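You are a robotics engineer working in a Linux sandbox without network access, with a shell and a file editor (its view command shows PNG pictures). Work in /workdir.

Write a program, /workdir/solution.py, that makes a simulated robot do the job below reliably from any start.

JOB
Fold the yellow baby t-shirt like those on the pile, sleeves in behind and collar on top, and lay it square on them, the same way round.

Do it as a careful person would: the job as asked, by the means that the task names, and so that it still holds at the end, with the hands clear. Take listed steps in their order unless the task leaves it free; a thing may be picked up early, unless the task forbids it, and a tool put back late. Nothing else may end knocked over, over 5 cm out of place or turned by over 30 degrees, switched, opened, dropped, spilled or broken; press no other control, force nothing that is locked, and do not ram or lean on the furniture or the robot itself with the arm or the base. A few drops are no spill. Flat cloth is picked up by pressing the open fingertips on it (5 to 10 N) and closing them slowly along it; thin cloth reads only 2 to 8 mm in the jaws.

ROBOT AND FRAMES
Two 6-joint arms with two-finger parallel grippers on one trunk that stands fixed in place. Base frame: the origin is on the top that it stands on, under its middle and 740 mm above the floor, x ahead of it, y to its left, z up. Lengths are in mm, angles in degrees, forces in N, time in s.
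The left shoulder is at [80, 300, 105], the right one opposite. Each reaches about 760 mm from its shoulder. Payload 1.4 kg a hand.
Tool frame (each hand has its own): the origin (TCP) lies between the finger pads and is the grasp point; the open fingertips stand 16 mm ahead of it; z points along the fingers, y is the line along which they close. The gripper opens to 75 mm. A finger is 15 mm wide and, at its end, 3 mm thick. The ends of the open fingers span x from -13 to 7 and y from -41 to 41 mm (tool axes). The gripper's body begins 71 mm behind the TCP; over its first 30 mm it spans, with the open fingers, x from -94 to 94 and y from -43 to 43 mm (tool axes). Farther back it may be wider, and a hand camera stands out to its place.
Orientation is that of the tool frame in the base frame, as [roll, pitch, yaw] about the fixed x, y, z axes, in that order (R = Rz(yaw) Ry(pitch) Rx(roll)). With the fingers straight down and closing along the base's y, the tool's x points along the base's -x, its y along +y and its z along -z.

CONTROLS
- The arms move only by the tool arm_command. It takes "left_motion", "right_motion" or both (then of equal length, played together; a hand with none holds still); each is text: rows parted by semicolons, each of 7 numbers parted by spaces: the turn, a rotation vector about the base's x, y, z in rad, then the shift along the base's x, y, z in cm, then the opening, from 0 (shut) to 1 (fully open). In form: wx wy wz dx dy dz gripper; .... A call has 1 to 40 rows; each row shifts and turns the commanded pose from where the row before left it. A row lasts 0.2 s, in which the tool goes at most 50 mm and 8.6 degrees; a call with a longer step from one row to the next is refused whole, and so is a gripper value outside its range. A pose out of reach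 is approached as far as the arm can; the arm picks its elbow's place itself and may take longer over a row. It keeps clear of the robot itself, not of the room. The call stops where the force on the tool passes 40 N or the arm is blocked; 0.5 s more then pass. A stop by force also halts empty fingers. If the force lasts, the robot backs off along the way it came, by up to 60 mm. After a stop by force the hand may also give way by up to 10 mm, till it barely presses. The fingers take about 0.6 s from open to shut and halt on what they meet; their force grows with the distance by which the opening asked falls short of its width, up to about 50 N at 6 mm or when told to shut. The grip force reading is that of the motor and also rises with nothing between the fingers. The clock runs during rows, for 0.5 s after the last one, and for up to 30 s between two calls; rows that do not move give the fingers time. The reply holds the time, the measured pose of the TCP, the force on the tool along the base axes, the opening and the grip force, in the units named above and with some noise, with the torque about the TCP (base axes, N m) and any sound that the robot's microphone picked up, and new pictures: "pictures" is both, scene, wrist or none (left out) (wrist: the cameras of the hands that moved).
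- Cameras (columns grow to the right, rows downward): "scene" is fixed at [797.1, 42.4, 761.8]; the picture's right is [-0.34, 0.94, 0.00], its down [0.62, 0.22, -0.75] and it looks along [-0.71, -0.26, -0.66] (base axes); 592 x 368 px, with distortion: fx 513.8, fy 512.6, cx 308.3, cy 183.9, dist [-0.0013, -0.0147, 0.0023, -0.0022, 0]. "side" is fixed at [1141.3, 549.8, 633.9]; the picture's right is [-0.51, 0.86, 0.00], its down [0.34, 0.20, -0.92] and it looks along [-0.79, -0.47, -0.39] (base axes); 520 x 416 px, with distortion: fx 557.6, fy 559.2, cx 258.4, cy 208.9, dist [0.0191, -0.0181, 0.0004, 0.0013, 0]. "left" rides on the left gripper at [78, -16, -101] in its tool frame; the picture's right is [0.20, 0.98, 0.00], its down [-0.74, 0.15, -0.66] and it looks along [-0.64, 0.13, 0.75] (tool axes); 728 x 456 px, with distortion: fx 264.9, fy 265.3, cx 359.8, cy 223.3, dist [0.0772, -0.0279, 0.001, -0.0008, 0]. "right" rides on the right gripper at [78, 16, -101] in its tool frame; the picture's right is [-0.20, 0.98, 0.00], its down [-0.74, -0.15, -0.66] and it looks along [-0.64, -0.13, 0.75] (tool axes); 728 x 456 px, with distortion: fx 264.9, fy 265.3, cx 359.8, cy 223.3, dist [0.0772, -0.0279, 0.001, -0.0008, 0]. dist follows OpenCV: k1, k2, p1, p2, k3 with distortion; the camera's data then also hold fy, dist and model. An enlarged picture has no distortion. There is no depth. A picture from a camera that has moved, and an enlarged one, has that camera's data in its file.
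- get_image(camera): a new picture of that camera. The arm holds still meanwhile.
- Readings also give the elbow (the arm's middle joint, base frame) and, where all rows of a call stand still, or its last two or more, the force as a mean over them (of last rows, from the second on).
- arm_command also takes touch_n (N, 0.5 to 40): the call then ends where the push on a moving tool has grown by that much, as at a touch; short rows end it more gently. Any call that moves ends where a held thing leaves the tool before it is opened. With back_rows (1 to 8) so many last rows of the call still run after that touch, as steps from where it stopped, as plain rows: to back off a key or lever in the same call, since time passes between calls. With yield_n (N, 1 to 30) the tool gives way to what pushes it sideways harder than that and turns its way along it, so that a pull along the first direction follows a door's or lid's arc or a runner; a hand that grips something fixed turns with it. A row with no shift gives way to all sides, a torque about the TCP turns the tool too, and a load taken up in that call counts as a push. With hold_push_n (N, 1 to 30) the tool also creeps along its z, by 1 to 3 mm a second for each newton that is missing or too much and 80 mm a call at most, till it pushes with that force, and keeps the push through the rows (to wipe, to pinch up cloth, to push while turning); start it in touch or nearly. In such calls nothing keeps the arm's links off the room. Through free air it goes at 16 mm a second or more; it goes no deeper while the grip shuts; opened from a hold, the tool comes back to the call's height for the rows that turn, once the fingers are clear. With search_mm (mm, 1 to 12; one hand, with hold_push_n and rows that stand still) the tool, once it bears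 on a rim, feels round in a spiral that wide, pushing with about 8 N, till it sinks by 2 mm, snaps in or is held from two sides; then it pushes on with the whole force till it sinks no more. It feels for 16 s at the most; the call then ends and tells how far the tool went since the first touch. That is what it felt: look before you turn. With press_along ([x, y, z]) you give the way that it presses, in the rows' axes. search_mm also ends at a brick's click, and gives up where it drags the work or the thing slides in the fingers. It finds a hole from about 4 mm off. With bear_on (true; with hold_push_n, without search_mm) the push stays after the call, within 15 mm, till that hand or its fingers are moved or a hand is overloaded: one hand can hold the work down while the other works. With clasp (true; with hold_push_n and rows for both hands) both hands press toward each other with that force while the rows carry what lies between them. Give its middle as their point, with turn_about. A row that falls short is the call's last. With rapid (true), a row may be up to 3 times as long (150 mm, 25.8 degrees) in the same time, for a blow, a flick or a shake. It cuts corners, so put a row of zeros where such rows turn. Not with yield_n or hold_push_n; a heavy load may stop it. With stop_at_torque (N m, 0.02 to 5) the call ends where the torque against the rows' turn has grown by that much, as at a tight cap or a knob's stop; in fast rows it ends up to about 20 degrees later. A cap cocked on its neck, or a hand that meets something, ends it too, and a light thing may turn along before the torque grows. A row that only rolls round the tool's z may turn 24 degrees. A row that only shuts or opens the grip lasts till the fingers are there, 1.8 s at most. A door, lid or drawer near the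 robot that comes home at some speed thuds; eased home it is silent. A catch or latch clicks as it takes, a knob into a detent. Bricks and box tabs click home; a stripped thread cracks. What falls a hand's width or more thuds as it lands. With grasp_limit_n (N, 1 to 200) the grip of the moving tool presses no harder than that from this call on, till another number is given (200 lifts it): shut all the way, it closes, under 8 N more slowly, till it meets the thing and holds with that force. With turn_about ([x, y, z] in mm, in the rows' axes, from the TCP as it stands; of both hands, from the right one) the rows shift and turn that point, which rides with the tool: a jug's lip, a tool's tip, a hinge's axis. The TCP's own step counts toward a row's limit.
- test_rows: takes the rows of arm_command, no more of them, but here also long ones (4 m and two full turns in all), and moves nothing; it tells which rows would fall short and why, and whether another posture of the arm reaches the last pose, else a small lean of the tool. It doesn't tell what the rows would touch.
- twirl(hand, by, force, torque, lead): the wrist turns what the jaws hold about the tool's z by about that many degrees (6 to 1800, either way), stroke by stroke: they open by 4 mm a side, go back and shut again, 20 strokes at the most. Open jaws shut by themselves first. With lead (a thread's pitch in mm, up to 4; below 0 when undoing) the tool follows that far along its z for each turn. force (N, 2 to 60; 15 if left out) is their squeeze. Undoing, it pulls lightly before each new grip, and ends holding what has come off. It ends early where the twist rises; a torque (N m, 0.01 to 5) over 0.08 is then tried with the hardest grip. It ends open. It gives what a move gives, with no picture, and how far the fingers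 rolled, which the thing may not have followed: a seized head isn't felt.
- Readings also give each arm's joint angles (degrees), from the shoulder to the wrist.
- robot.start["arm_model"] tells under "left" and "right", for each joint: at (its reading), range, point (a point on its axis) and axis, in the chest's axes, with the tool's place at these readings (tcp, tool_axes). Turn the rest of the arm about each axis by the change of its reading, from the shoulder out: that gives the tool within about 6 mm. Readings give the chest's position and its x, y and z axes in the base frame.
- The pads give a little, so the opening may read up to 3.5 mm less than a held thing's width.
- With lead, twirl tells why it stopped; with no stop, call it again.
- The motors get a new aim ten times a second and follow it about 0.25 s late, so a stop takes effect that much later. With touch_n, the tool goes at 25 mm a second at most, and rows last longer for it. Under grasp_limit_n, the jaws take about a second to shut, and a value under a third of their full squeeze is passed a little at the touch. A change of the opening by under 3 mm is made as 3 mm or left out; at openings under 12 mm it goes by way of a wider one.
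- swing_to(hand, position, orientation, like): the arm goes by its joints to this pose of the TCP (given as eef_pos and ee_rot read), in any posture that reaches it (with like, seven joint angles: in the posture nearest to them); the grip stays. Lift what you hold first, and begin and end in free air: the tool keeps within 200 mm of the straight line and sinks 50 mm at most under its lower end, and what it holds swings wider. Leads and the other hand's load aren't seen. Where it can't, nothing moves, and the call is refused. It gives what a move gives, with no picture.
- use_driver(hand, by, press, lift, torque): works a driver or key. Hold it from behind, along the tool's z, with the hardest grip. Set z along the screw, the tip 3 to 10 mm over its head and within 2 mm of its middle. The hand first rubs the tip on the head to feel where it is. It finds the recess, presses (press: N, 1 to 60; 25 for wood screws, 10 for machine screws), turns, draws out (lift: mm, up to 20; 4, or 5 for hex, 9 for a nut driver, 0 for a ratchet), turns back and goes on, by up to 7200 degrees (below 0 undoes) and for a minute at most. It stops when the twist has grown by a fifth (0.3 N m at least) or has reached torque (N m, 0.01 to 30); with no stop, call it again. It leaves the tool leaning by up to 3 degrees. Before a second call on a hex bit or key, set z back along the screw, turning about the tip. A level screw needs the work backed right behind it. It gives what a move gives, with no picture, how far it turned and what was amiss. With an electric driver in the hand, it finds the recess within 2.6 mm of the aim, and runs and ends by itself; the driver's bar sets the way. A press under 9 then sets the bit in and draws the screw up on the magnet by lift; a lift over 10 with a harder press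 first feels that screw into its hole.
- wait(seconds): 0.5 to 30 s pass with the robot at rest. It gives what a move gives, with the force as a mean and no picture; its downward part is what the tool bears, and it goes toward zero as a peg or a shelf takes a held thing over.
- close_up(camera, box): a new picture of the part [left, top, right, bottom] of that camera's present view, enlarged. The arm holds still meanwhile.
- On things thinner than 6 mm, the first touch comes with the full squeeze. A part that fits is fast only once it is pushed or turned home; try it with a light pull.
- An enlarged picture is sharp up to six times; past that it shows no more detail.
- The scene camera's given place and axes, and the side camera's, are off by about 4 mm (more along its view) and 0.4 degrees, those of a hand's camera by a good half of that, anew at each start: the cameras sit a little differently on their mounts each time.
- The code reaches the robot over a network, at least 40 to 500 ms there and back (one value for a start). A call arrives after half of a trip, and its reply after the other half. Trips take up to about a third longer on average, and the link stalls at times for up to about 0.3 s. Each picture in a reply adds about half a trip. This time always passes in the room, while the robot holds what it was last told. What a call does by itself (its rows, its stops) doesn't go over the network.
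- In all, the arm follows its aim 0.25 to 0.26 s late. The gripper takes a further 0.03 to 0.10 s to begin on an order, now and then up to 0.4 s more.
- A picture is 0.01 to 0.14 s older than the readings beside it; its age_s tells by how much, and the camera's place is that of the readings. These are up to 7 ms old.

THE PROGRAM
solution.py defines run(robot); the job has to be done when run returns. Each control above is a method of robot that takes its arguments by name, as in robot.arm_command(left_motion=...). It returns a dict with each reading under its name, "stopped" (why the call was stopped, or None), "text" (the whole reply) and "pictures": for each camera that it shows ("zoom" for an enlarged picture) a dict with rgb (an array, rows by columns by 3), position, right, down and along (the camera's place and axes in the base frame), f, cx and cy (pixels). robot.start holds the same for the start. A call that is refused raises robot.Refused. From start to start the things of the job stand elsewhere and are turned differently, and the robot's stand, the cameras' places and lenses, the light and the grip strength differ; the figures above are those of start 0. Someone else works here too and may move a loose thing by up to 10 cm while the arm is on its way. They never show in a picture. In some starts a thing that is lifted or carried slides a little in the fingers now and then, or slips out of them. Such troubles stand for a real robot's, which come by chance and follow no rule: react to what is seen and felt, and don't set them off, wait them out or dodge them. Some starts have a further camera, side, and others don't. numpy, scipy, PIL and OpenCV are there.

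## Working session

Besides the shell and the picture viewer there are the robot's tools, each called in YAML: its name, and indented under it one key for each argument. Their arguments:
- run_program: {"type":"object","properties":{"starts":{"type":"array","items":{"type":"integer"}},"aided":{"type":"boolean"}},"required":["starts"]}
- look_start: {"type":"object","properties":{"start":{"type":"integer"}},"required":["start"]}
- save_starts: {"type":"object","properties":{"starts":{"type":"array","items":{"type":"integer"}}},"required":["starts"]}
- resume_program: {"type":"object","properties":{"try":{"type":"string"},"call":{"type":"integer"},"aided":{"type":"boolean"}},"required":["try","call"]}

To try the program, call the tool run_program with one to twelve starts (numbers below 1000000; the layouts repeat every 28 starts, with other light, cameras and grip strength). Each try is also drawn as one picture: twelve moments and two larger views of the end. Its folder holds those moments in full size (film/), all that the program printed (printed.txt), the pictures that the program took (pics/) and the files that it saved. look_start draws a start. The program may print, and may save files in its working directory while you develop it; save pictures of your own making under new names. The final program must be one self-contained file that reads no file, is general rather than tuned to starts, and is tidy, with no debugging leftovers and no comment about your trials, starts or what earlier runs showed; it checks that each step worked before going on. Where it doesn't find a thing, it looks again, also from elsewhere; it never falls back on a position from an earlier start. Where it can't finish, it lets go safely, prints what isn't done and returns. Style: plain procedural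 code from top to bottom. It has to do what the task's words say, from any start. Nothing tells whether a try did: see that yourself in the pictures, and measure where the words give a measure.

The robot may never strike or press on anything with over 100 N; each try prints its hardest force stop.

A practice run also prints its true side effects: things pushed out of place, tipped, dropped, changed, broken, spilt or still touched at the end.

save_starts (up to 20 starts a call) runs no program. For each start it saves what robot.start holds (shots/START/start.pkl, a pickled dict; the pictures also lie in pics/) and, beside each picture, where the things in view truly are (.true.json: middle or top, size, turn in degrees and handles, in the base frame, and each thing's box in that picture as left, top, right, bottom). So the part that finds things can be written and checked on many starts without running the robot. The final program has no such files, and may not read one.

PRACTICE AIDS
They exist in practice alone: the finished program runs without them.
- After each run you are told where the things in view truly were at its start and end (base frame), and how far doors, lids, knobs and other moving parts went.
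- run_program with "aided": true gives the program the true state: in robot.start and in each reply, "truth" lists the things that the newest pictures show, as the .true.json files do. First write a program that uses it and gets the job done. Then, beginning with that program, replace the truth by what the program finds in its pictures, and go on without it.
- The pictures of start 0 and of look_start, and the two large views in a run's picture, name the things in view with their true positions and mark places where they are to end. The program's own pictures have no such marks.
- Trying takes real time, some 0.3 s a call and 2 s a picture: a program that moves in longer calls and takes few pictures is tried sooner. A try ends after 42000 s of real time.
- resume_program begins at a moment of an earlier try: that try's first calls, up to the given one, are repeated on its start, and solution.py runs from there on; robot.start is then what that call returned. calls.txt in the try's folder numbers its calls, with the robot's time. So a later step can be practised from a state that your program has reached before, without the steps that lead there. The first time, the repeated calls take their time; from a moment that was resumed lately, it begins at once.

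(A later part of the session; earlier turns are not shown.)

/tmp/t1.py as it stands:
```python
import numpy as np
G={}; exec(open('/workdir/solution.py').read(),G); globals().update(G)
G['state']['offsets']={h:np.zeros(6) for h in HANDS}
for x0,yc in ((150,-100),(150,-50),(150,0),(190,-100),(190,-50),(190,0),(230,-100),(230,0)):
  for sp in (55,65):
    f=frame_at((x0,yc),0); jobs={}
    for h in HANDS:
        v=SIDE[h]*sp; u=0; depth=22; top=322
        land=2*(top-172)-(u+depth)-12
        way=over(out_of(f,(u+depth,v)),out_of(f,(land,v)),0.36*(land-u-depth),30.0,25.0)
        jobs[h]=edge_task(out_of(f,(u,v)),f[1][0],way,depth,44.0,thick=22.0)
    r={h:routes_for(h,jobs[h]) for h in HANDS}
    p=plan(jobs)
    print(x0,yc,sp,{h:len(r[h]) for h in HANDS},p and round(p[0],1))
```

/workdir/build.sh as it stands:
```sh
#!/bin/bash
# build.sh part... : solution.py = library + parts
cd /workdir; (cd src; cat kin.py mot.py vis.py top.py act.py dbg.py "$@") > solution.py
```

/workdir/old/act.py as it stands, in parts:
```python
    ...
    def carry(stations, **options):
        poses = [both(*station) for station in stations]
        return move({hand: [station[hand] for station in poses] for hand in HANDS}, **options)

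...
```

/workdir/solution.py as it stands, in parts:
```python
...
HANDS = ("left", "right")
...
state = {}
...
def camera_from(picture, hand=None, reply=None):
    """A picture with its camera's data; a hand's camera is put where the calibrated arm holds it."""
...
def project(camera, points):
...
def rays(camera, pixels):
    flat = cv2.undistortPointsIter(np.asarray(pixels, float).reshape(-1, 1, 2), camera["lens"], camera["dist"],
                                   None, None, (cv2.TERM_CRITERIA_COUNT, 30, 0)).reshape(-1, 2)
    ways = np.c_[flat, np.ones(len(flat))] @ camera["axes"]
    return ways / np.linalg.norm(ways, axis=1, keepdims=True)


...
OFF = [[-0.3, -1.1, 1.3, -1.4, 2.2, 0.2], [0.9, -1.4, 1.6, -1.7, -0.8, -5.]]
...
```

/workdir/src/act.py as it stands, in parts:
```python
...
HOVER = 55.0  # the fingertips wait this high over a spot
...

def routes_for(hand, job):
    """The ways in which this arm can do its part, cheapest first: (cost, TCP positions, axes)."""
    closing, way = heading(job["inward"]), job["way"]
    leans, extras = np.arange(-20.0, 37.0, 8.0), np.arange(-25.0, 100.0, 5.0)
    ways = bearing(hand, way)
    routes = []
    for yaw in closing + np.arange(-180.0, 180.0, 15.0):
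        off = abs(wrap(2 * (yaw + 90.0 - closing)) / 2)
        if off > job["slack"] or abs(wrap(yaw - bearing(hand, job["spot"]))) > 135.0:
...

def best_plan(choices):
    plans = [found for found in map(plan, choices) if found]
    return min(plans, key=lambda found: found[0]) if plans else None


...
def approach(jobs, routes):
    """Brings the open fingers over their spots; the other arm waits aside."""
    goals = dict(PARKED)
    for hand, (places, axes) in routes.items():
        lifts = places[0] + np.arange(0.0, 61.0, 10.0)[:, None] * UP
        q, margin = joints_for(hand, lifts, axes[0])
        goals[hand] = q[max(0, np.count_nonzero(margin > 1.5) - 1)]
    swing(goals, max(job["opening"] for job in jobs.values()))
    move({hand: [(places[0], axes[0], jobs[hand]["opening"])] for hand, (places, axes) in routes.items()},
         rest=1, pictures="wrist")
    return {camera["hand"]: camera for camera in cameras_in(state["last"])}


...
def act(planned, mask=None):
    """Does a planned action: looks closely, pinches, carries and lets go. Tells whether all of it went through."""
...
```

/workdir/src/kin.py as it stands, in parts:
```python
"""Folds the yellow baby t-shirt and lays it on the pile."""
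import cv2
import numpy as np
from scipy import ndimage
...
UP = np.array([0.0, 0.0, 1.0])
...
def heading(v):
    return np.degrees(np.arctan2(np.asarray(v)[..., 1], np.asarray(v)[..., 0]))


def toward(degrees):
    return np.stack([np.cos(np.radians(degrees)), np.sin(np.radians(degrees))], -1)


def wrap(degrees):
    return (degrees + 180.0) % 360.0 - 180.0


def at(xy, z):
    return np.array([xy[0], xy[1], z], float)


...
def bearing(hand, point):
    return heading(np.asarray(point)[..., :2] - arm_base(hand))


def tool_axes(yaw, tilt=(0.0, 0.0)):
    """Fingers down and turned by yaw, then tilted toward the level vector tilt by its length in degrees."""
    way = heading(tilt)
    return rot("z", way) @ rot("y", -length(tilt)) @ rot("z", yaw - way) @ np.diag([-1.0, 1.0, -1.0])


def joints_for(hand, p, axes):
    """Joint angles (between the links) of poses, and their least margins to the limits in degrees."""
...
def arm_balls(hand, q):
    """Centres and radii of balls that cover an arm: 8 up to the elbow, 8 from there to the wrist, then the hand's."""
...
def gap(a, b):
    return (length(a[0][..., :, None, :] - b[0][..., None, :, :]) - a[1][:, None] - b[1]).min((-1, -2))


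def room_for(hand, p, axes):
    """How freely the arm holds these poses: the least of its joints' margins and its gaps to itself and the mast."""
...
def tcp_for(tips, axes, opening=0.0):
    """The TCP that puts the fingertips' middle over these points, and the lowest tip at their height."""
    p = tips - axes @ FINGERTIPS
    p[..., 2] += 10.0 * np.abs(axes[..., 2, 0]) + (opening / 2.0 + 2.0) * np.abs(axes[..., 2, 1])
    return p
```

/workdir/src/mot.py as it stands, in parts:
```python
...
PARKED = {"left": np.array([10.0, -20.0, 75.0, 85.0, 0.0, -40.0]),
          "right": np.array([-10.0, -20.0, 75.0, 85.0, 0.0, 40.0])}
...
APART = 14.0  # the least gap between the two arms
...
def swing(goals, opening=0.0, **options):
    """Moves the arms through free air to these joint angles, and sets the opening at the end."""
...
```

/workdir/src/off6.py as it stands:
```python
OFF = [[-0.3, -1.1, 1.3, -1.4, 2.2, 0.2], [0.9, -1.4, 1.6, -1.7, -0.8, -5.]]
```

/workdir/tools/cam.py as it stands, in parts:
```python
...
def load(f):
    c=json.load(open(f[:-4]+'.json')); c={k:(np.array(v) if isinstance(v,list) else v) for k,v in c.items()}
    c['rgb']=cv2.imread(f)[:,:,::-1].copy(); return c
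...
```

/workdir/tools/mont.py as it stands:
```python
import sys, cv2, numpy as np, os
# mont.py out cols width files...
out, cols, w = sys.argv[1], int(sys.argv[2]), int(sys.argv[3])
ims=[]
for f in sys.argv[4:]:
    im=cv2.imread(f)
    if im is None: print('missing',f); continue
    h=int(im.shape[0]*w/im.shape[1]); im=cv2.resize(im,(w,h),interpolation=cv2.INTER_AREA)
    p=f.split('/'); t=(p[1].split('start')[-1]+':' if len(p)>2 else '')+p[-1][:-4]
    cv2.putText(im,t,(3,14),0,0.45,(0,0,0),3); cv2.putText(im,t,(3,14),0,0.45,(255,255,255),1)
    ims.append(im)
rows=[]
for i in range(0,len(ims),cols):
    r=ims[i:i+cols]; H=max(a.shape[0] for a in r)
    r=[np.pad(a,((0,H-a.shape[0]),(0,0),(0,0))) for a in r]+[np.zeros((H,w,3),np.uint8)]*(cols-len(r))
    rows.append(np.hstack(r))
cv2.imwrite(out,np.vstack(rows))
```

```bash
cd /workdir; python3 - <<'EOF'
s=open('src/act.py').read()
a=s.index('def routes_for'); b=s.index('def best_plan')
new='''def options(hand, costs, places, axes):
    """Alternatives for a stretch of an arm's route, with the balls that cover the arm along each."""
    return dict(costs=costs, places=places, axes=axes, balls=arm_balls(hand, joints_for(hand, places, axes)[0]))


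def routes_for(hand, job):
    """For each turn of the hand with which this arm can do its part: its options for the pinch and for the carry."""
    closing, way = heading(job["inward"]), job["way"]
    leans, extras, liked = np.arange(-21.0, 36.0, 7.0), np.arange(-25.0, 100.0, 5.0), np.arange(0.0, 46.0, 15.0)
    ways = bearing(hand, way)
    routes = []
    for yaw in closing + np.arange(-180.0, 180.0, 15.0):
        off = abs(wrap(2 * (yaw + 90.0 - closing)) / 2)
        if off > job["slack"] + 1.0 or abs(wrap(yaw - bearing(hand, job["spot"]))) > 135.0:
            continue
        down = np.repeat(tool_axes(yaw, leans[:, None] * toward(yaw))[:, None], 2, 1)
        starts = tcp_for(at(job["spot"], job["floor"]) + np.outer([HOVER, 0.0], UP), down)
        room = room_for(hand, starts, down).min(1)
        if room.max() < 1.5:
            continue
        wished = wrap(yaw - bearing(hand, job["spot"])) + bearing(hand, job["spot"]) + way[:, 3] - ways
        roll = np.clip(wished, -102.0, 102.0)
        axes = tool_axes((ways + roll)[:, None], way[:, None, 4:] + extras[:, None] * toward(ways)[:, None])
        places = tcp_for(way[:, None, :3], axes)
        free = room_for(hand, places, axes)
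        if free.max(1).min() < 2.0:
            continue
        cramped = np.abs(extras - liked[:, None, None]) + 6.0 * np.maximum(0.0, 7.0 - free) + 1e3 * (free < 2.0)
        chosen = np.arange(len(way)), cramped.argmin(2)
        pinching = 0.5 * off + 0.3 * np.abs(leans) + 2.0 * np.maximum(0.0, 7.0 - room)
        carrying = 0.2 * liked + 0.1 * cramped.min(2).mean(1) + 0.3 * np.abs(wished - roll).max()
        fit = room >= 1.5
        routes.append((options(hand, pinching[fit], starts[fit], down[fit]), options(hand, carrying, places[chosen], axes[chosen])))
    return sorted(routes, key=least_cost)


def least_cost(route):
    return sum(stretch["costs"].min() for stretch in route)


def cheapest(stretches):
    """The least cost of one option for each arm that keep the arms apart, and these options' numbers."""
    costs = stretches[0]["costs"]
    if len(stretches) == 2:
        (left, radii), (right, _) = (stretch["balls"] for stretch in stretches)
        apart = gap((left[:, None], radii), (right[None], radii)).min(-1)
        costs = np.where(apart > APART, np.add.outer(costs, stretches[1]["costs"]) + np.maximum(0.0, APART + 8.0 - apart), np.inf)
    return costs.min(), np.unravel_index(costs.argmin(), costs.shape)


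def plan(jobs, limit=np.inf):
    """(cost, jobs, each hand's positions and axes) of the cheapest way to do these jobs together, or None."""
    best = None
    for routes in itertools.product(*(routes_for(hand, job) for hand, job in jobs.items())):
        if sum(map(least_cost, routes)) >= limit:
            continue
        (pinching, first), (carrying, second) = (cheapest(stretches) for stretches in zip(*routes))
        if pinching + carrying < limit:
            limit = pinching + carrying
            best = limit, jobs, {hand: tuple(np.concatenate([route[0][key][i], route[1][key][j]]) for key in ("places", "axes"))
                                 for hand, route, i, j in zip(jobs, routes, first, second)}
    return best


'''
s=s[:a]+new+s[b:]
open('src/act.py','w').write(s)
k=open('src/kin.py').read().replace('import cv2\n','import itertools\n\nimport cv2\n',1); open('src/kin.py','w').write(k)
EOF
./build.sh off6.py e7.py; time python3 /tmp/t1.py; time python3 tools/mock.py 6; cat /tmp/mock/log.txt | cut -c1-200
```

```text
150 -100 55 {'left': 5, 'right': 6} 53.7
150 -100 65 {'left': 5, 'right': 6} 42.9
150 -50 55 {'left': 5, 'right': 6} 42.4
150 -50 65 {'left': 5, 'right': 6} 40.2
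150 0 55 {'left': 6, 'right': 6} 48.9
150 0 65 {'left': 6, 'right': 6} 34.6
190 -100 55 {'left': 5, 'right': 7} 51.5
190 -100 65 {'left': 5, 'right': 7} 33.7
190 -50 55 {'left': 6, 'right': 7} 48.0
190 -50 65 {'left': 6, 'right': 7} 32.8
190 0 55 {'left': 6, 'right': 6} 52.5
190 0 65 {'left': 6, 'right': 6} 37.3
230 -100 55 {'left': 6, 'right': 8} 55.3
230 -100 65 {'left': 6, 'right': 8} 32.0
230 0 55 {'left': 7, 'right': 7} 57.2
230 0 65 {'left': 7, 'right': 7} 37.9
WARN call 6 ('left', 'self') (30, 3, array([151.,  24.,  47.]))
WARN call 8 arms (19, -1, array([174.,  22., 131.]), array([377.,  84., 132.]))
real 2
mock 6 t 110 held 49 calls 47
  t2.7 real0 n10 l [304  24 498] F[0 0 0] w0.0 | r [ 338 -226  408] F[0 0 0] w0.0 {'rapid': True}  
KEPT 1 hem area 59713 {'own_corners': [[192, -263, 2], [144, -48, 2], [458, -273, 2], [381, 75, 2]], 'neck': [480, -86, 2], 'lies_open': 0.7, 'top_z': 10}
hem cost 28.090502251379153
  t6.6 real0 n16 l [392 -22 107] F[0 0 0] w30.0 | r [ 391 -237  115] F[0 0 0] w30.0 {'rapid': True}  
  t7.9 real0 n3 l [392 -22  57] F[0 0 0] w30.0 | r [ 391 -237   55] F[0 0 0] w30.0   
close look left [392. -22.] [-1.  1.] 0.01
close look right [ 391. -237.] [ 1. -1.] 0.01
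  t9.0 real0 n2 l [391 -21  14] F[0 0 0] w30.0 | r [ 392 -238   12] F[0 0 0] w30.0   
  t11.5 real0 n9 l [383 -21  14] F[0 0 0] w4.0 | r [ 385 -238   12] F[0 0 0] w4.0 {'hold_push_n': 7.0}  
  t18.8 real0 n33 l [150  14  71] F[0 0 0] w24.0 | r [ 150 -214   66] F[0 0 0] w24.0   
hem ok True
  t23.1 real1 n18 l [304  24 498] F[0 0 0] w0.0 | r [ 338 -226  408] F[0 0 0] w0.0 {'rapid': True}  
KEPT 2 side area 83677 {'own_corners': [[192, -263, 2], [144, -48, 2], [458, -273, 2], [381, 75, 2]], 'neck': [480, -86, 2], 'lies_open': 0.7, 'top_z': 10}
side cost 11.452996882086683
  t27.8 real1 n20 l [171  22 115] F[0 0 0] w36.0 | r [387  84 120] F[0 0 0] w36.0 {'rapid': True}  
  t29.1 real1 n3 l [171  22  55] F[0 0 0] w36.0 | r [387  84  60] F[0 0 0] w36.0   
close look left [170.6  22. ] [0. 1.] 0.01
close look right [386.8  83.9] [-2.  1.] 0.01
  t30.2 real1 n2 l [171  23  12] F[0 0 0] w36.0 | r [385  85  17] F[0 0 0] w36.0   
  t32.7 real1 n9 l [171  16  12] F[0 0 0] w4.0 | r [385  77  17] F[0 0 0] w4.0 {'hold_push_n': 7.0}  
  t35.0 real1 n8 l [172 -32  41] F[0 0 0] w0.0 | r [388 -43  70] F[0 0 0] w0.0   
TRUTH peek {'own_corners': [[192, -263, 2], [144, -48, 2], [458, -273, 2], [381, 75, 2]], 'neck': [480, -86, 2], 'centre': [324, -121, 2], 'lies_open': 0.7, 'top_z': 10}
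  t36.3 real1 n3 l [173 -53  19] F[0 0 0] w0.0 | r [ 390 -103   19] F[0 0 0] w0.0   
TRUTH peek {'own_corners': [[192, -263, 2], [144, -48, 2], [458, -273, 2], [381, 75, 2]], 'neck': [480, -86, 2], 'centre': [324, -121, 2], 'lies_open': 0.7, 'top_z': 10}
  t37.8 real1 n4 l [173 -68  74] F[0 0 0] w24.0 | r [ 390 -118   74] F[0 0 0] w24.0   
side ok True
  t42.7 real1 n21 l [304  24 498] F[0 0 0] w0.0 | r [ 338 -226  408] F[0 0 0] w0.0 {'rapid': True}  
KEPT 3 side area 66036 {'own_corners': [[192, -263, 2], [144, -48, 2], [458, -273, 2], [381, 75, 2]], 'neck': [480, -86, 2], 'lies_open': 0.7, 'top_z': 10}
side cost 0.75
  t45.2 real1 n9 l [338 323 282] F[0 0 0] w36.0 | r [ 388 -285  115] F[0 0 0] w36.0 {'rapid': True}  
  t46.5 real1 n3 r [ 388 -285   55] F[0 0 0] w36.0   
close look right [ 388.2 -285.1] [ 0. -1.] 0.0
  t47.6 real1 n2 r [ 388 -286   12] F[0 0 0] w36.0   
  t50.1 real1 n9 r [ 388 -279   12] F[0 0 0] w4.0 {'hold_push_n': 7.0}  
  t51.8 real1 n5 r [ 385 -146   75] F[0 0 0] w0.0   
TRUTH peek {'own_corners': [[192, -263, 2], [144, -48, 2], [458, -273, 2], [381, 75, 2]], 'neck': [480, -86, 2], 'centre': [324, -121, 2], 'lies_open': 0.7, 'top_z': 10}
  t53.1 real1 n3 r [383 -80  20] F[0 0 0] w0.0   
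TRUTH peek {'own_corners': [[192, -263, 2], [144, -48, 2], [458, -273, 2], [381, 75, 2]], 'neck': [480, -86, 2], 'centre': [324, -121, 2], 'lies_open': 0.7, 'top_z': 10}
  t54.6 real1 n4 r [382 -66  76] F[0 0 0] w24.0   
side ok True
  t57.5 real1 n11 l [304  24 498] F[0 0 0] w0.0 | r [ 338 -226  408] F[0 0 0] w0.0 {'rapid': True}  
KEPT 4 side area 61504 {'own_corners': [[192, -263, 2], [144, -48, 2], [458, -273, 2], [381, 75, 2]], 'neck': [480, -86, 2], 'lies_open': 0.7, 'top_z': 10}
side cost 4.2782653397389945
  t60.0 real1 n9 l [338 323 282] F[0 0 0] w36.0 | r [ 177 -222  116] F[0 0 0] w36.0 {'rapid': True}  
  t61.3 real1 n3 r [ 177 -222   56] F[0 0 0] w36.0   
close look right [ 177.  -222.1] [-1. -1.] 0.01
  t62.4 real2 n2 r [ 176 -223   13] F[0 0 0] w36.0   
  t64.9 real2 n9 r [ 176 -216   13] F[0 0 0] w4.0 {'hold_push_n': 7.0}  
  t66.4 real2 n4 r [ 175 -173   38] F[0 0 0] w0.0   
TRUTH peek {'own_corners': [[192, -263, 2], [144, -48, 2], [458, -273, 2], [381, 75, 2]], 'neck': [480, -86, 2], 'centre': [324, -121, 2], 'lies_open': 0.7, 'top_z': 10}
  t67.5 real2 n2 r [ 174 -154   19] F[0 0 0] w0.0   
TRUTH peek {'own_corners': [[192, -263, 2], [144, -48, 2], [458, -273, 2], [381, 75, 2]], 'neck': [480, -86, 2], 'centre': [324, -121, 2], 'lies_open': 0.7, 'top_z': 10}
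  t69.0 real2 n4 r [ 174 -139   75] F[0 0 0] w24.0   
side ok True
  t71.9 real2 n11 l [304  24 498] F[0 0 0] w0.0 | r [ 338 -226  408] F[0 0 0] w0.0 {'rapid': True}  
KEPT 5 half area 48352 {'own_corners': [[192, -263, 2], [144, -48, 2], [458, -273, 2], [381, 75, 2]], 'neck': [480, -86, 2], 'lies_open': 0.7, 'top_z': 10}
half cost 49.99666044962724
  t76.2 real2 n18 l [150 -45 120] F[0 0 0] w44.0 | r [ 151 -155  120] F[0 0 0] w44.0 {'rapid': True}  
  t77.5 real2 n3 l [150 -45  60] F[0 0 0] w44.0 | r [ 151 -155   60] F[0 0 0] w44.0   
close look left [150.  -45.4] [-2.  7.] 0.0
close look right [ 150.9 -154.7] [ 1. -8.] 0.0
  t78.6 real2 n2 l [148 -38  29] F[0 0 0] w44.0 | r [ 152 -163   29] F[0 0 0] w44.0   
  t81.1 real2 n9 l [156 -38  29] F[0 0 0] w4.0 | r [ 159 -163   29] F[0 0 0] w4.0 {'hold_push_n': 7.0}  
  t83.4 real2 n8 l [332 -34 109] F[0 0 0] w0.0 | r [ 338 -158  107] F[0 0 0] w0.0   
TRUTH peek {'own_corners': [[192, -263, 2], [144, -48, 2], [458, -273, 2], [381, 75, 2]], 'neck': [480, -86, 2], 'centre': [324, -121, 2], 'lies_open': 0.7, 'top_z': 10}
  t84.9 real2 n4 l [417 -31  35] F[0 0 0] w0.0 | r [ 425 -156   33] F[0 0 0] w0.0   
TRUTH peek {'own_corners': [[192, -263, 2], [144, -48, 2], [458, -273, 2], [381, 75, 2]], 'neck': [480, -86, 2], 'centre': [324, -121, 2], 'lies_open': 0.7, 'top_z': 10}
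  t86.4 real2 n4 l [432 -31  90] F[0 0 0] w24.0 | r [ 440 -155   88] F[0 0 0] w24.0   
half ok True
  t90.3 real2 n16 l [304  24 498] F[0 0 0] w0.0 | r [ 338 -226  408] F[0 0 0] w0.0 {'rapid': True}  
KEPT 6 transfer area 23593 {'own_corners': [[192, -263, 2], [144, -48, 2], [458, -273, 2], [381, 75, 2]], 'neck': [480, -86, 2], 'lies_open': 0.7, 'top_z': 10}
transfer cost 2.5755869114626133
  t94.0 real2 n15 l [338 323 282] F[0 0 0] w60.0 | r [ 304 -102  115] F[0 0 0] w60.0 {'rapid': True}  
  t95.3 real2 n3 r [ 304 -102   55] F[0 0 0] w60.0   
close look right [ 303.9 -101.7] [1. 0.] 0.0
  t96.2 real2 n1 r [ 305 -102   32] F[0 0 0] w60.0   
  t98.7 real2 n9 r [ 312 -101   32] F[0 0 0] w4.0 {'hold_push_n': 7.0}  
  t102.2 real2 n14 r [175 157 236] F[0 0 0] w0.0   
TRUTH peek {'own_corners': [[192, -263, 2], [144, -48, 2], [458, -273, 2], [381, 75, 2]], 'neck': [480, -86, 2], 'centre': [324, -121, 2], 'lies_open': 0.7, 'top_z': 10}
  t104.5 real2 n8 r [347 172  59] F[0 0 0] w0.0   
TRUTH peek {'own_corners': [[192, -263, 2], [144, -48, 2], [458, -273, 2], [381, 75, 2]], 'neck': [480, -86, 2], 'centre': [324, -121, 2], 'lies_open': 0.7, 'top_z': 10}
  t106.0 real2 n4 r [347 172 115] F[0 0 0] w24.0   
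transfer ok True
  t109.7 real2 n15 l [304  24 498] F[0 0 0] w0.0 | r [ 338 -226  408] F[0 0 0] w0.0 {'rapid': True}  
KEPT 7 end area 25418 {'own_corners': [[192, -263, 2], [144, -48, 2], [458, -273, 2], [381, 75, 2]], 'neck': [480, -86, 2], 'lies_open': 0.7, 'top_z': 10}
TRUTH  {'own_corners': [[192, -263, 2], [144, -48, 2], [458, -273, 2], [381, 75, 2]], 'neck': [480, -86, 2], 'centre': [324, -121, 2], 'lies_open': 0.7, 'top_z': 10}
real	0m3.999s
user	0m3.848s
sys	0m0.338s

real	0m2.862s
user	0m3.041s
sys	0m0.163s
```

```bash
cd /workdir; python3 - <<'EOF'
s=open('src/act.py').read()
old=s[s.index('    goals = dict(PARKED)\n'):s.index('    swing(goals, max(')]
new='''    lifts = np.outer(np.arange(0.0, 61.0, 10.0), UP)
    above = {hand: joints_for(hand, places[0] + lifts, axes[0]) for hand, (places, axes) in routes.items()}
    fit = np.all([margin > 1.5 for _, margin in above.values()], 0)
    if len(above) == 2:
        fit &= gap(*(arm_balls(hand, q) for hand, (q, _) in above.items())) > APART
    goals = {**PARKED, **{hand: q[max(0, np.cumprod(fit).sum() - 1)] for hand, (q, _) in above.items()}}
'''
s=s.replace(old,new); open('src/act.py','w').write(s)
EOF
./build.sh off6.py e7.py; python3 tools/mock.py 6
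```

```text
WARN call 6 ('left', 'self') (30, 3, array([151.,  24.,  47.]))
real 2
mock 6 t 110 held 49 calls 47
```

resume_program:
  try: "008_start6"
  call: 37
  aided: true

```text
start 6: the program ran to its end; ended at 105 s after 10 calls; force stops 0; side effects: none; picture: runs/011_start6/film.png
truly, at the start (base frame, mm): baby t-shirt middle [324.0, -192.0, 28.0], its own corners (two of the hem, then the upper outer ends) [[347.0, -171.0, 1.0], [314.0, -150.0, 1.0], [268.0, -218.0, 1.0], [384.0, -113.0, 24.0]], the middle of its top edge [387.0, -243.0, 8.0], 25% lying open; folded baby t-shirt middle [275.0, 166.0, 30.0], turned 95.0 degrees; folded baby t-shirt middle [279.0, 164.0, 10.0], turned 92.0 degrees
truly, at the end (base frame, mm): baby t-shirt middle [420.0, -201.0, 20.0], its own corners (two of the hem, then the upper outer ends) [[472.0, -247.0, 2.0], [470.0, -295.0, 1.0], [439.0, -292.0, 1.0], [377.0, -26.0, 5.0]], the middle of its top edge [372.0, -223.0, 2.0], 31% lying open
no plan side
real 1261
```

```bash
cd /workdir; ls runs/011_start6 runs/011_start6/pics; cut -c1-330 runs/011_start6/log.txt; python3 tools/mont.py view/a.png 3 600 runs/011_start6/top0*.png
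```

```text
runs/011_start6:
calls.txt
film
film.png
log.txt
pics
printed.txt
replies.txt
solution.py
top01_hem.pkl
top01_hem.png
top02_side.pkl
top02_side.png
top03_end.pkl
top03_end.png

runs/011_start6/pics:
049_left.json
049_left.png
049_right.json
049_right.png
051_left.json
051_left.png
051_right.json
051_right.png
054_left.json
054_left.png
054_right.json
054_right.png
060_left.json
060_left.png
060_right.json
060_right.png
062_left.json
062_left.png
062_right.json
062_right.png
063_side.json
063_side.png
  t84.3 real1123 n2 l [304  24 494] F[ 1 -1  4] w0.0 | r [ 338 -226  408] F[1 0 2] w0.0 {'rapid': True}  
KEPT 1 hem area 54995 {'top_z': 32.0, 'own_corners': [[384, -15, 10], [374, -267, 12], [208, -335, 15], [196, 47, 1]], 'lies_open': 0.65, 'neck': [252, -151, 6]}
hem cost 30.436654253960178
  t88.7 real1132 n16 l [376 -37 112] F[-3  4 -2] w30.1 | r [ 367 -248  107] F[0 0 1] w30.1 {'rapid': True}  
  t90.2 real1137 n3 l [378 -29  52] F[ 5 -5  2] w30.1 | r [ 376 -253   56] F[0 1 2] w30.1   
close look left [380.3 -34.8] [16. -4.] 0.02
close look right [ 373.8 -251.8] [ 4. -5.] 0.01
  t91.6 real1145 n2 l [397 -38  19] F[ 1 -1  2] w30.1 | r [ 376 -260   12] F[0 1 0] w30.1   
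  t94.1 real1190 n9 l [395 -42   8] F[ 4 -2  7] w1.4 | r [ 374 -261    0] F[2 2 8] w1.8 {'hold_push_n': 7.0}  
  t97.1 real1232 n34 l [434  11 278] F[0 0 0] w0.0 | r [ 430 -212  272] F[0 0 1] w1.6  stopped in row 9 (left hand): the held thing left the tool; the commanded pose is now the measured one 
  t98.5 real1243 n3 l [438   7 323] F[-2  2  0] w40.0 | r [ 433 -211  316] F[-3 -1 -4] w39.7   left hand out of reach, approached as far as the arm can: row 3 (row 3: joint 4 at its end (1 is at the shoulder); short by 5.0 mm and 0.0 degrees)
hem ok False
  t102.4 real1256 n16 l [300  29 489] F[ 0 -1 -2] w0.0 | r [ 334 -227  407] F[0 1 1] w0.0 {'rapid': True}  
KEPT 2 side area 23909 {'top_z': 79.0, 'own_corners': [[472, -247, 2], [470, -295, 1], [439, -292, 1], [377, -26, 5]], 'lies_open': 0.31, 'neck': [372, -223, 2]}
  t104.2 real1260 n2 l [303  22 505] F[-1  1 -4] w0.0 | r [ 340 -225  411] F[-2  0 -3] w0.0 {'rapid': True}  
KEPT 3 end area 23775 {'top_z': 79.0, 'own_corners': [[472, -247, 2], [470, -295, 1], [439, -292, 1], [377, -26, 5]], 'lies_open': 0.31, 'neck': [372, -223, 2]}
TRUTH  {'centre': [420, -201, 20], 'top_z': 79.0, 'own_corners': [[472, -247, 2], [470, -295, 1], [439, -292, 1], [377, -26, 5]], 'lies_open': 0.31, 'neck': [372, -223, 2]}
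```

View /workdir/view/a.png

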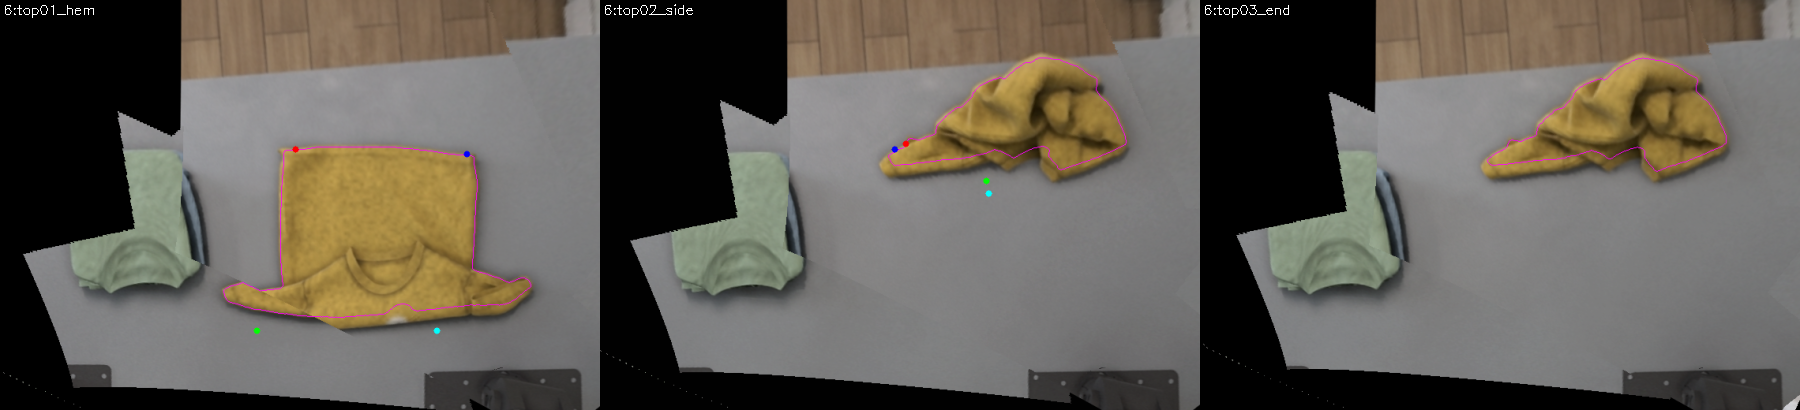

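```bash
cd /workdir; python3 tools/mont.py view/a.png 2 900 runs/011_start6/pics/051_left.png runs/011_start6/pics/051_right.png; cat runs/011_start6/calls.txt | tail -20 | cut -c1-250; ls runs/011_start6/film; grep -n "joint angles" runs/011_start6/replies.txt | head -12
```

```text
28 64.1 s arm_command
29 65.6 s arm_command
30 67.7 s arm_command
31 70.2 s arm_command
32 72.6 s arm_command
33 74.1 s arm_command
34 74.2 s get_image
35 77.6 s arm_command
36 79.3 s arm_command
37 83.0 s arm_command
38 84.3 s arm_command
39 88.7 s arm_command
40 90.2 s arm_command
41 91.6 s arm_command
42 94.1 s arm_command
43 97.1 s arm_command
44 98.5 s arm_command
45 102.4 s arm_command
46 104.2 s arm_command
47 104.8 s get_image
00_0s.png
01_7s.png
02_18s.png
03_25s.png
04_40s.png
05_45s.png
06_63s.png
07_70s.png
08_83s.png
09_89s.png
10_102s.png
11_105s.png
8:left_joint angles: [30.3, 5.4, 0.0, 34.7, 81.5, 62.2, 110.3]
16:right_joint angles: [-13.1, -15.6, 0.0, 69.4, 81.9, 57.1, 98.6]
30:left_joint angles: [45.9, 45.3, 0.0, 40.7, 83.4, 79.8, -28.5]
38:right_joint angles: [16.0, 10.7, 0.0, 93.4, 77.3, 88.9, -75.8]
52:left_joint angles: [45.7, 42.0, 0.0, 60.1, 68.9, 80.7, -33.3]
60:right_joint angles: [15.1, 12.8, 0.0, 102.6, 66.1, 89.7, -82.6]
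74:left_joint angles: [44.7, 45.5, 0.0, 61.7, 61.9, 80.6, -33.3]
82:right_joint angles: [14.1, 15.5, 0.0, 109.7, 56.5, 89.6, -82.6]
96:left_joint angles: [45.3, 45.0, 0.0, 65.1, 57.8, 80.8, -33.0]
104:right_joint angles: [14.2, 15.0, 0.0, 113.4, 52.1, 90.1, -82.3]
118:left_joint angles: [41.3, 19.8, 0.0, 52.4, 65.7, 90.2, -36.7]
126:right_joint angles: [20.1, 3.6, 0.0, 70.9, 75.7, 92.2, -76.6]
```

View /workdir/view/a.png

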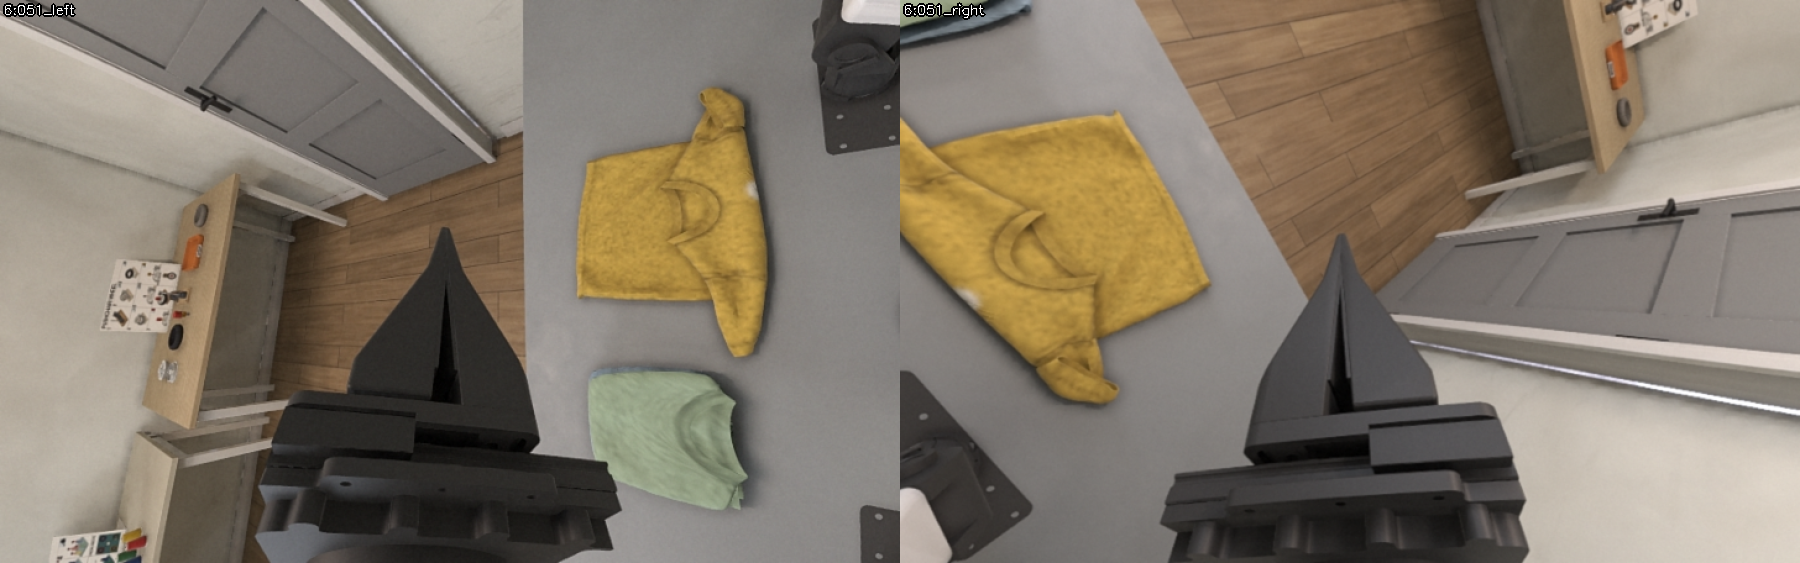

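View /workdir/runs/011_start6/film.png

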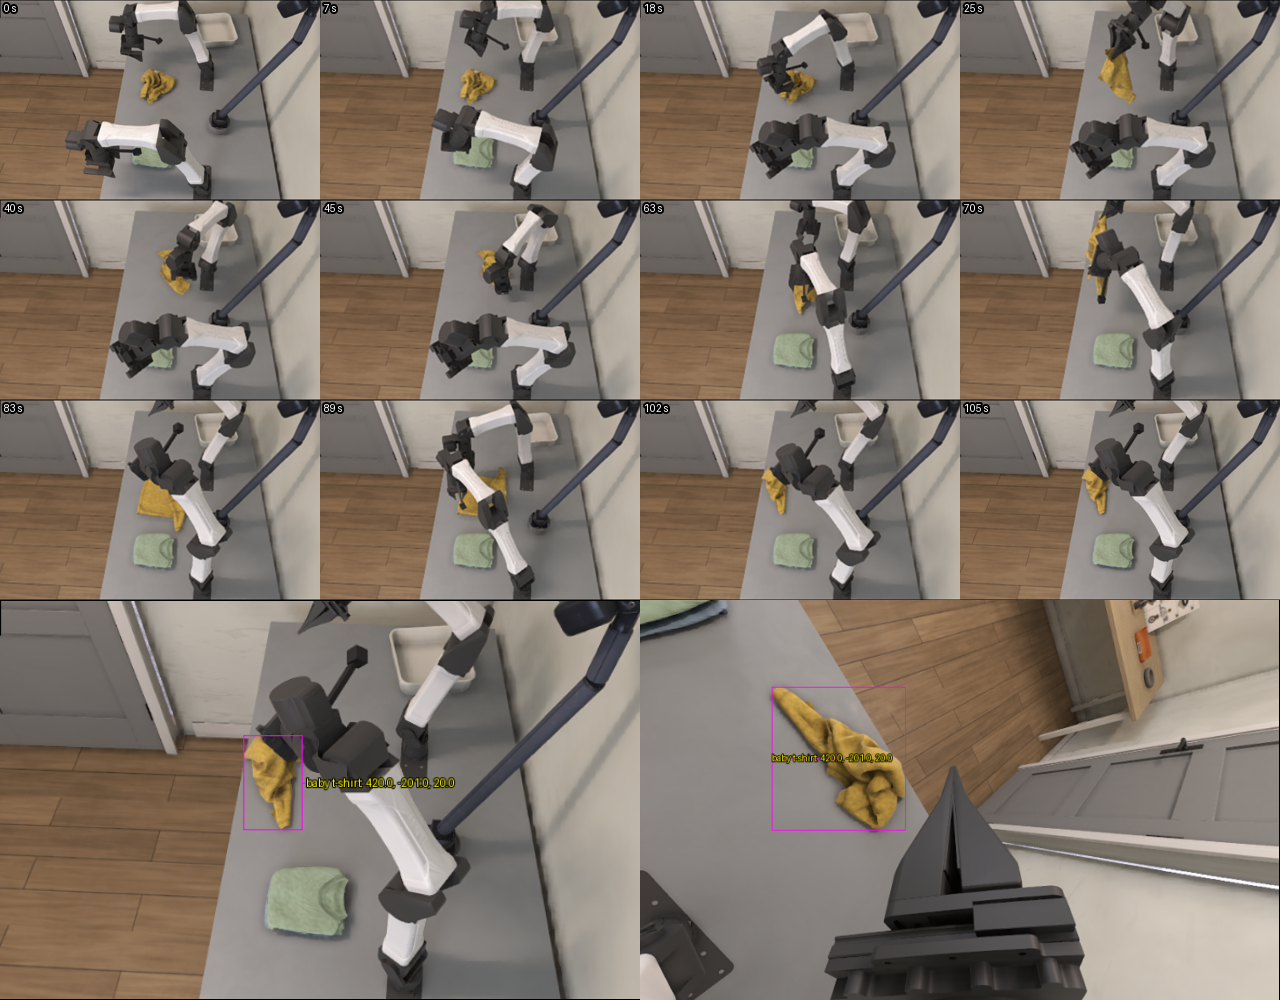

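```bash
cd /workdir; python3 tools/mont.py view/a.png 2 900 runs/011_start6/pics/054_left.png runs/011_start6/pics/054_right.png; sed -n 45,135p runs/011_start6/replies.txt | cut -c1-200
```

```text
time_s: 90.2
left_eef_pos: [372.7, -24.3, 64.4]
left_ee_rot: [-177.2, 12.7, 100.6]
left_wrist_force: [5.2, -4.6, 1.7]
left_torque: [0.01, 0.06, 0.05]
left_width: 30.1
left_grip_force: 0.1
left_joint angles: [45.7, 42.0, 0.0, 60.1, 68.9, 80.7, -33.3]
left_elbow: [197.0, 159.0, 300.9]
right_eef_pos: [373.7, -259.3, 71.0]
right_ee_rot: [178.4, 0.1, -82.3]
right_wrist_force: [-0.3, 0.6, 1.8]
right_torque: [0.08, 0.05, -0.03]
right_width: 30.1
right_grip_force: 0.1
right_joint angles: [15.1, 12.8, 0.0, 102.6, 66.1, 89.7, -82.6]
right_elbow: [136.1, -279.1, 362.0]
left joints allow a turn about the tool's z of: [80.0, -160.0]
right joints allow a turn about the tool's z of: [210.0, -30.0]
chest position: [-0.1, -0.2, 105.1]
chest axes: [[1.0, 0.0, 0.0], [0.0, 1.0, 0.0], [0.0, 0.0, 1.0]] 

time_s: 91.6
left_eef_pos: [391.7, -32.9, 31.0]
left_ee_rot: [-178.3, 14.3, 101.3]
left_wrist_force: [0.8, -0.8, 1.6]
left_torque: [0.01, -0.03, -0.01]
left_width: 30.1
left_grip_force: 0.0
left_joint angles: [44.7, 45.5, 0.0, 61.7, 61.9, 80.6, -33.3]
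left_elbow: [207.9, 154.1, 290.0]
right_eef_pos: [373.2, -265.6, 26.5]
right_ee_rot: [178.2, 0.1, -83.4]
right_wrist_force: [0.5, 0.9, 0.5]
right_torque: [-0.01, 0.04, -0.01]
right_width: 30.1
right_grip_force: 0.1
right_joint angles: [14.1, 15.5, 0.0, 109.7, 56.5, 89.6, -82.6]
right_elbow: [147.9, -277.9, 359.0]
left joints allow a turn about the tool's z of: [80.0, -150.0]
right joints allow a turn about the tool's z of: [210.0, -30.0]
chest position: [-0.1, -0.2, 105.1]
chest axes: [[1.0, 0.0, 0.0], [0.0, 1.0, 0.0], [0.0, 0.0, 1.0]] 

time_s: 94.1
left_eef_pos: [389.8, -37.4, 19.4]
left_ee_rot: [-179.0, 15.1, 100.9]
left_wrist_force: [3.7, -2.4, 6.6]
left_torque: [0.03, 0.0, -0.02]
left_width: 1.4
left_grip_force: 39.0
left_joint angles: [45.3, 45.0, 0.0, 65.1, 57.8, 80.8, -33.0]
left_elbow: [204.9, 153.0, 292.0]
right_eef_pos: [370.9, -266.5, 14.7]
right_ee_rot: [179.5, -0.2, -83.5]
right_wrist_force: [2.4, 1.6, 7.7]
right_torque: [0.03, 0.06, 0.0]
right_width: 1.8
right_grip_force: 51.3
right_joint angles: [14.2, 15.0, 0.0, 113.4, 52.1, 90.1, -82.3]
right_elbow: [146.1, -278.0, 359.8]
left joints allow a turn about the tool's z of: [80.0, -150.0]
right joints allow a turn about the tool's z of: [210.0, -30.0]
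chest position: [-0.1, -0.2, 105.1]
chest axes: [[1.0, 0.0, 0.0002], [0.0, 1.0, -0.0001], [-0.0002, 0.0001, 1.0]] 

time_s: 97.1
left_eef_pos: [423.2, 17.1, 283.5]
left_ee_rot: [151.5, 32.4, 93.6]
left_wrist_force: [0.4, 0.4, -0.1]
left_torque: [-0.01, -0.02, 0.01]
left_width: 0.0
left_grip_force: 20.5
left_joint angles: [41.3, 19.8, 0.0, 52.4, 65.7, 90.2, -36.7]
left_elbow: [142.0, 227.9, 352.9]
right_eef_pos: [420.9, -220.3, 280.1]
right_ee_rot: [-150.4, 4.8, -82.7]
right_wrist_force: [-0.5, -0.3, 0.6]
right_torque: [-0.03, 0.0, -0.03]
right_width: 1.6
right_grip_force: 51.0
right_joint angles: [20.1, 3.6, 0.0, 70.9, 75.7, 92.2, -76.6]
right_elbow: [94.1, -286.8, 369.0]
left joints allow a turn about the tool's z of: [80.0, -160.0]
right joints allow a turn about the tool's z of: [200.0, -40.0]
chest position: [-0.1, -0.2, 105.1]
chest axes: [[1.0, 0.0, 0.0], [0.0, 1.0, 0.0], [0.0, 0.0, 1.0]]
stopped in row 9 (left hand): the held thing left the tool; the commanded pose is now the measured one 

time_s: 98.5
left_eef_pos: [426.8, 13.5, 326.8]
```

View /workdir/view/a.png

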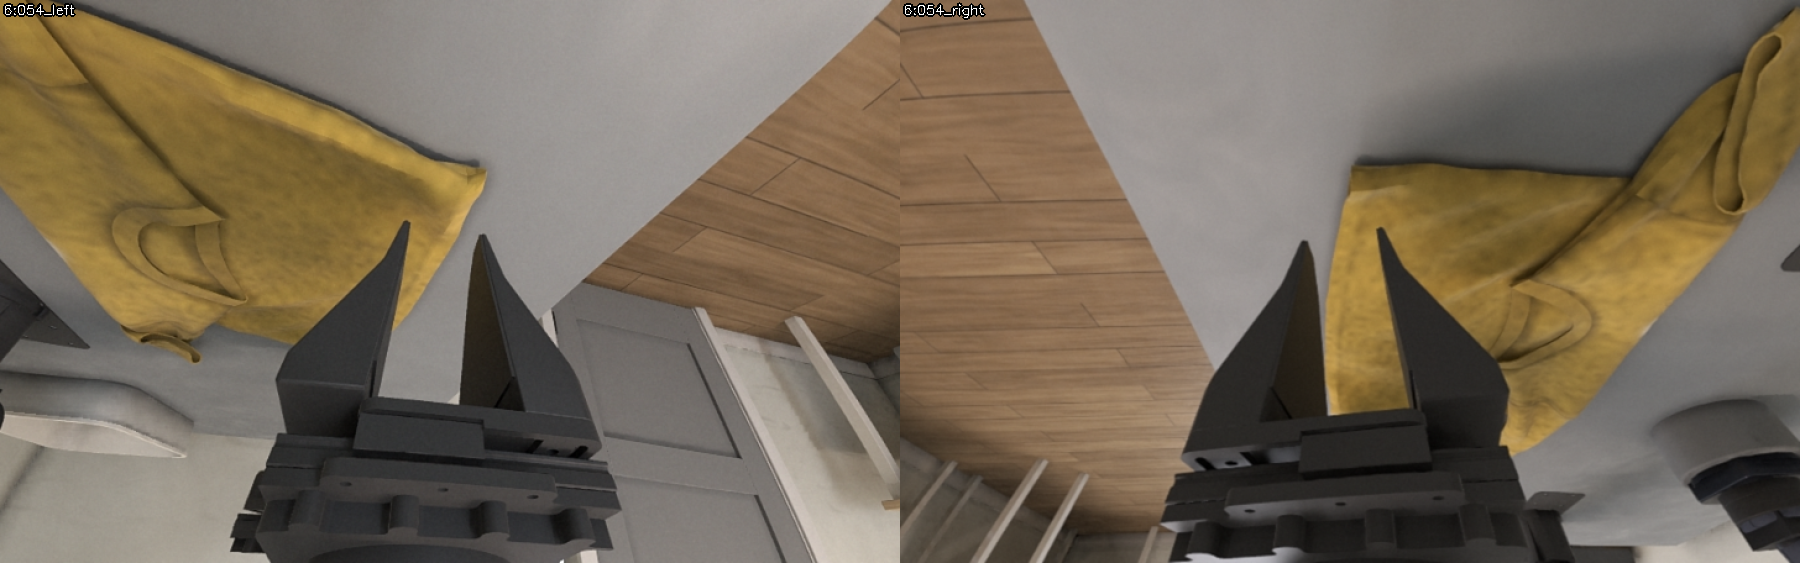

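```bash
cd /workdir; cat runs/011_start6/pics/054_left.json | cut -c1-700; cat > /tmp/t2.py <<'EOF'
import numpy as np, json, cv2
G={}; exec(open('/workdir/solution.py').read(),G); globals().update(G)
R={'left':([372.7,-24.3,64.4],[-177.2,12.7,100.6]),'right':([373.7,-259.3,71.0],[178.4,0.1,-82.3])}
px={'left':np.array([485,169])*728/900,'right':np.array([1353-900,167])*728/900}
T={'left':np.array([384,-15,10.]),'right':np.array([374,-267,12.])}
for name,off in (('raw',np.zeros((2,6))),('cal',np.array(OFF))):
  state['offsets']={'left':off[0],'right':off[1]}
  for h in HANDS:
    pic=json.load(open(f'runs/011_start6/pics/054_{h}.json')); pic['rgb']=cv2.imread(f'runs/011_start6/pics/054_{h}.png')[:,:,::-1].copy()
    rep={h+'_eef_pos':R[h][0],h+'_ee_rot':R[h][1],h+'_width':30.}
    c=camera_from(pic,h,rep); r=rays(c,[px[h]])[0]
    print(name,h,'cam',c['position'],'corner',c['position']+r*(T[h][2]-c['position'][2])/r[2],'true',T[h])
    p,ax=c['tool']; print('   tips px',project(c,p+np.array([[-3,-16,16],[-3,16,16]])@ax.T)*900/728)
EOF
python3 /tmp/t2.py
```

```text
{"position": [343.8, 69.7, 146.1], "right": [0.9273, 0.3636, -0.09], "down": [0.2866, -0.5341, 0.7953], "along": [0.241, -0.7633, -0.5995], "f": 264.9, "cx": 359.8, "cy": 223.3, "fy": 265.3, "dist": [0.0772, -0.0279, 0.001, -0.0008, 0], "model": "radial", "age_s": 0.114}
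raw left cam [343.8  69.7 146.1] corner [384.7 -15.9  10. ] true [384. -15.  10.]
   tips px [[406.4 235.5]
 [479.1 247.8]]
raw right cam [ 370.9 -338.8  170.7] corner [ 367.1 -272.5   12. ] true [ 374. -267.   12.]
   tips px [[410.5 251.3]
 [483.2 239. ]]
cal left cam [344.6  70.8 148.4] corner [392.2 -15.3  10. ] true [384. -15.  10.]
   tips px [[406.4 235.5]
 [479.1 247.8]]
cal right cam [ 379.7 -334.9  172. ] corner [ 373.6 -269.7   12. ] true [ 374. -267.   12.]
   tips px [[410.5 251.3]
 [483.2 239. ]]
```

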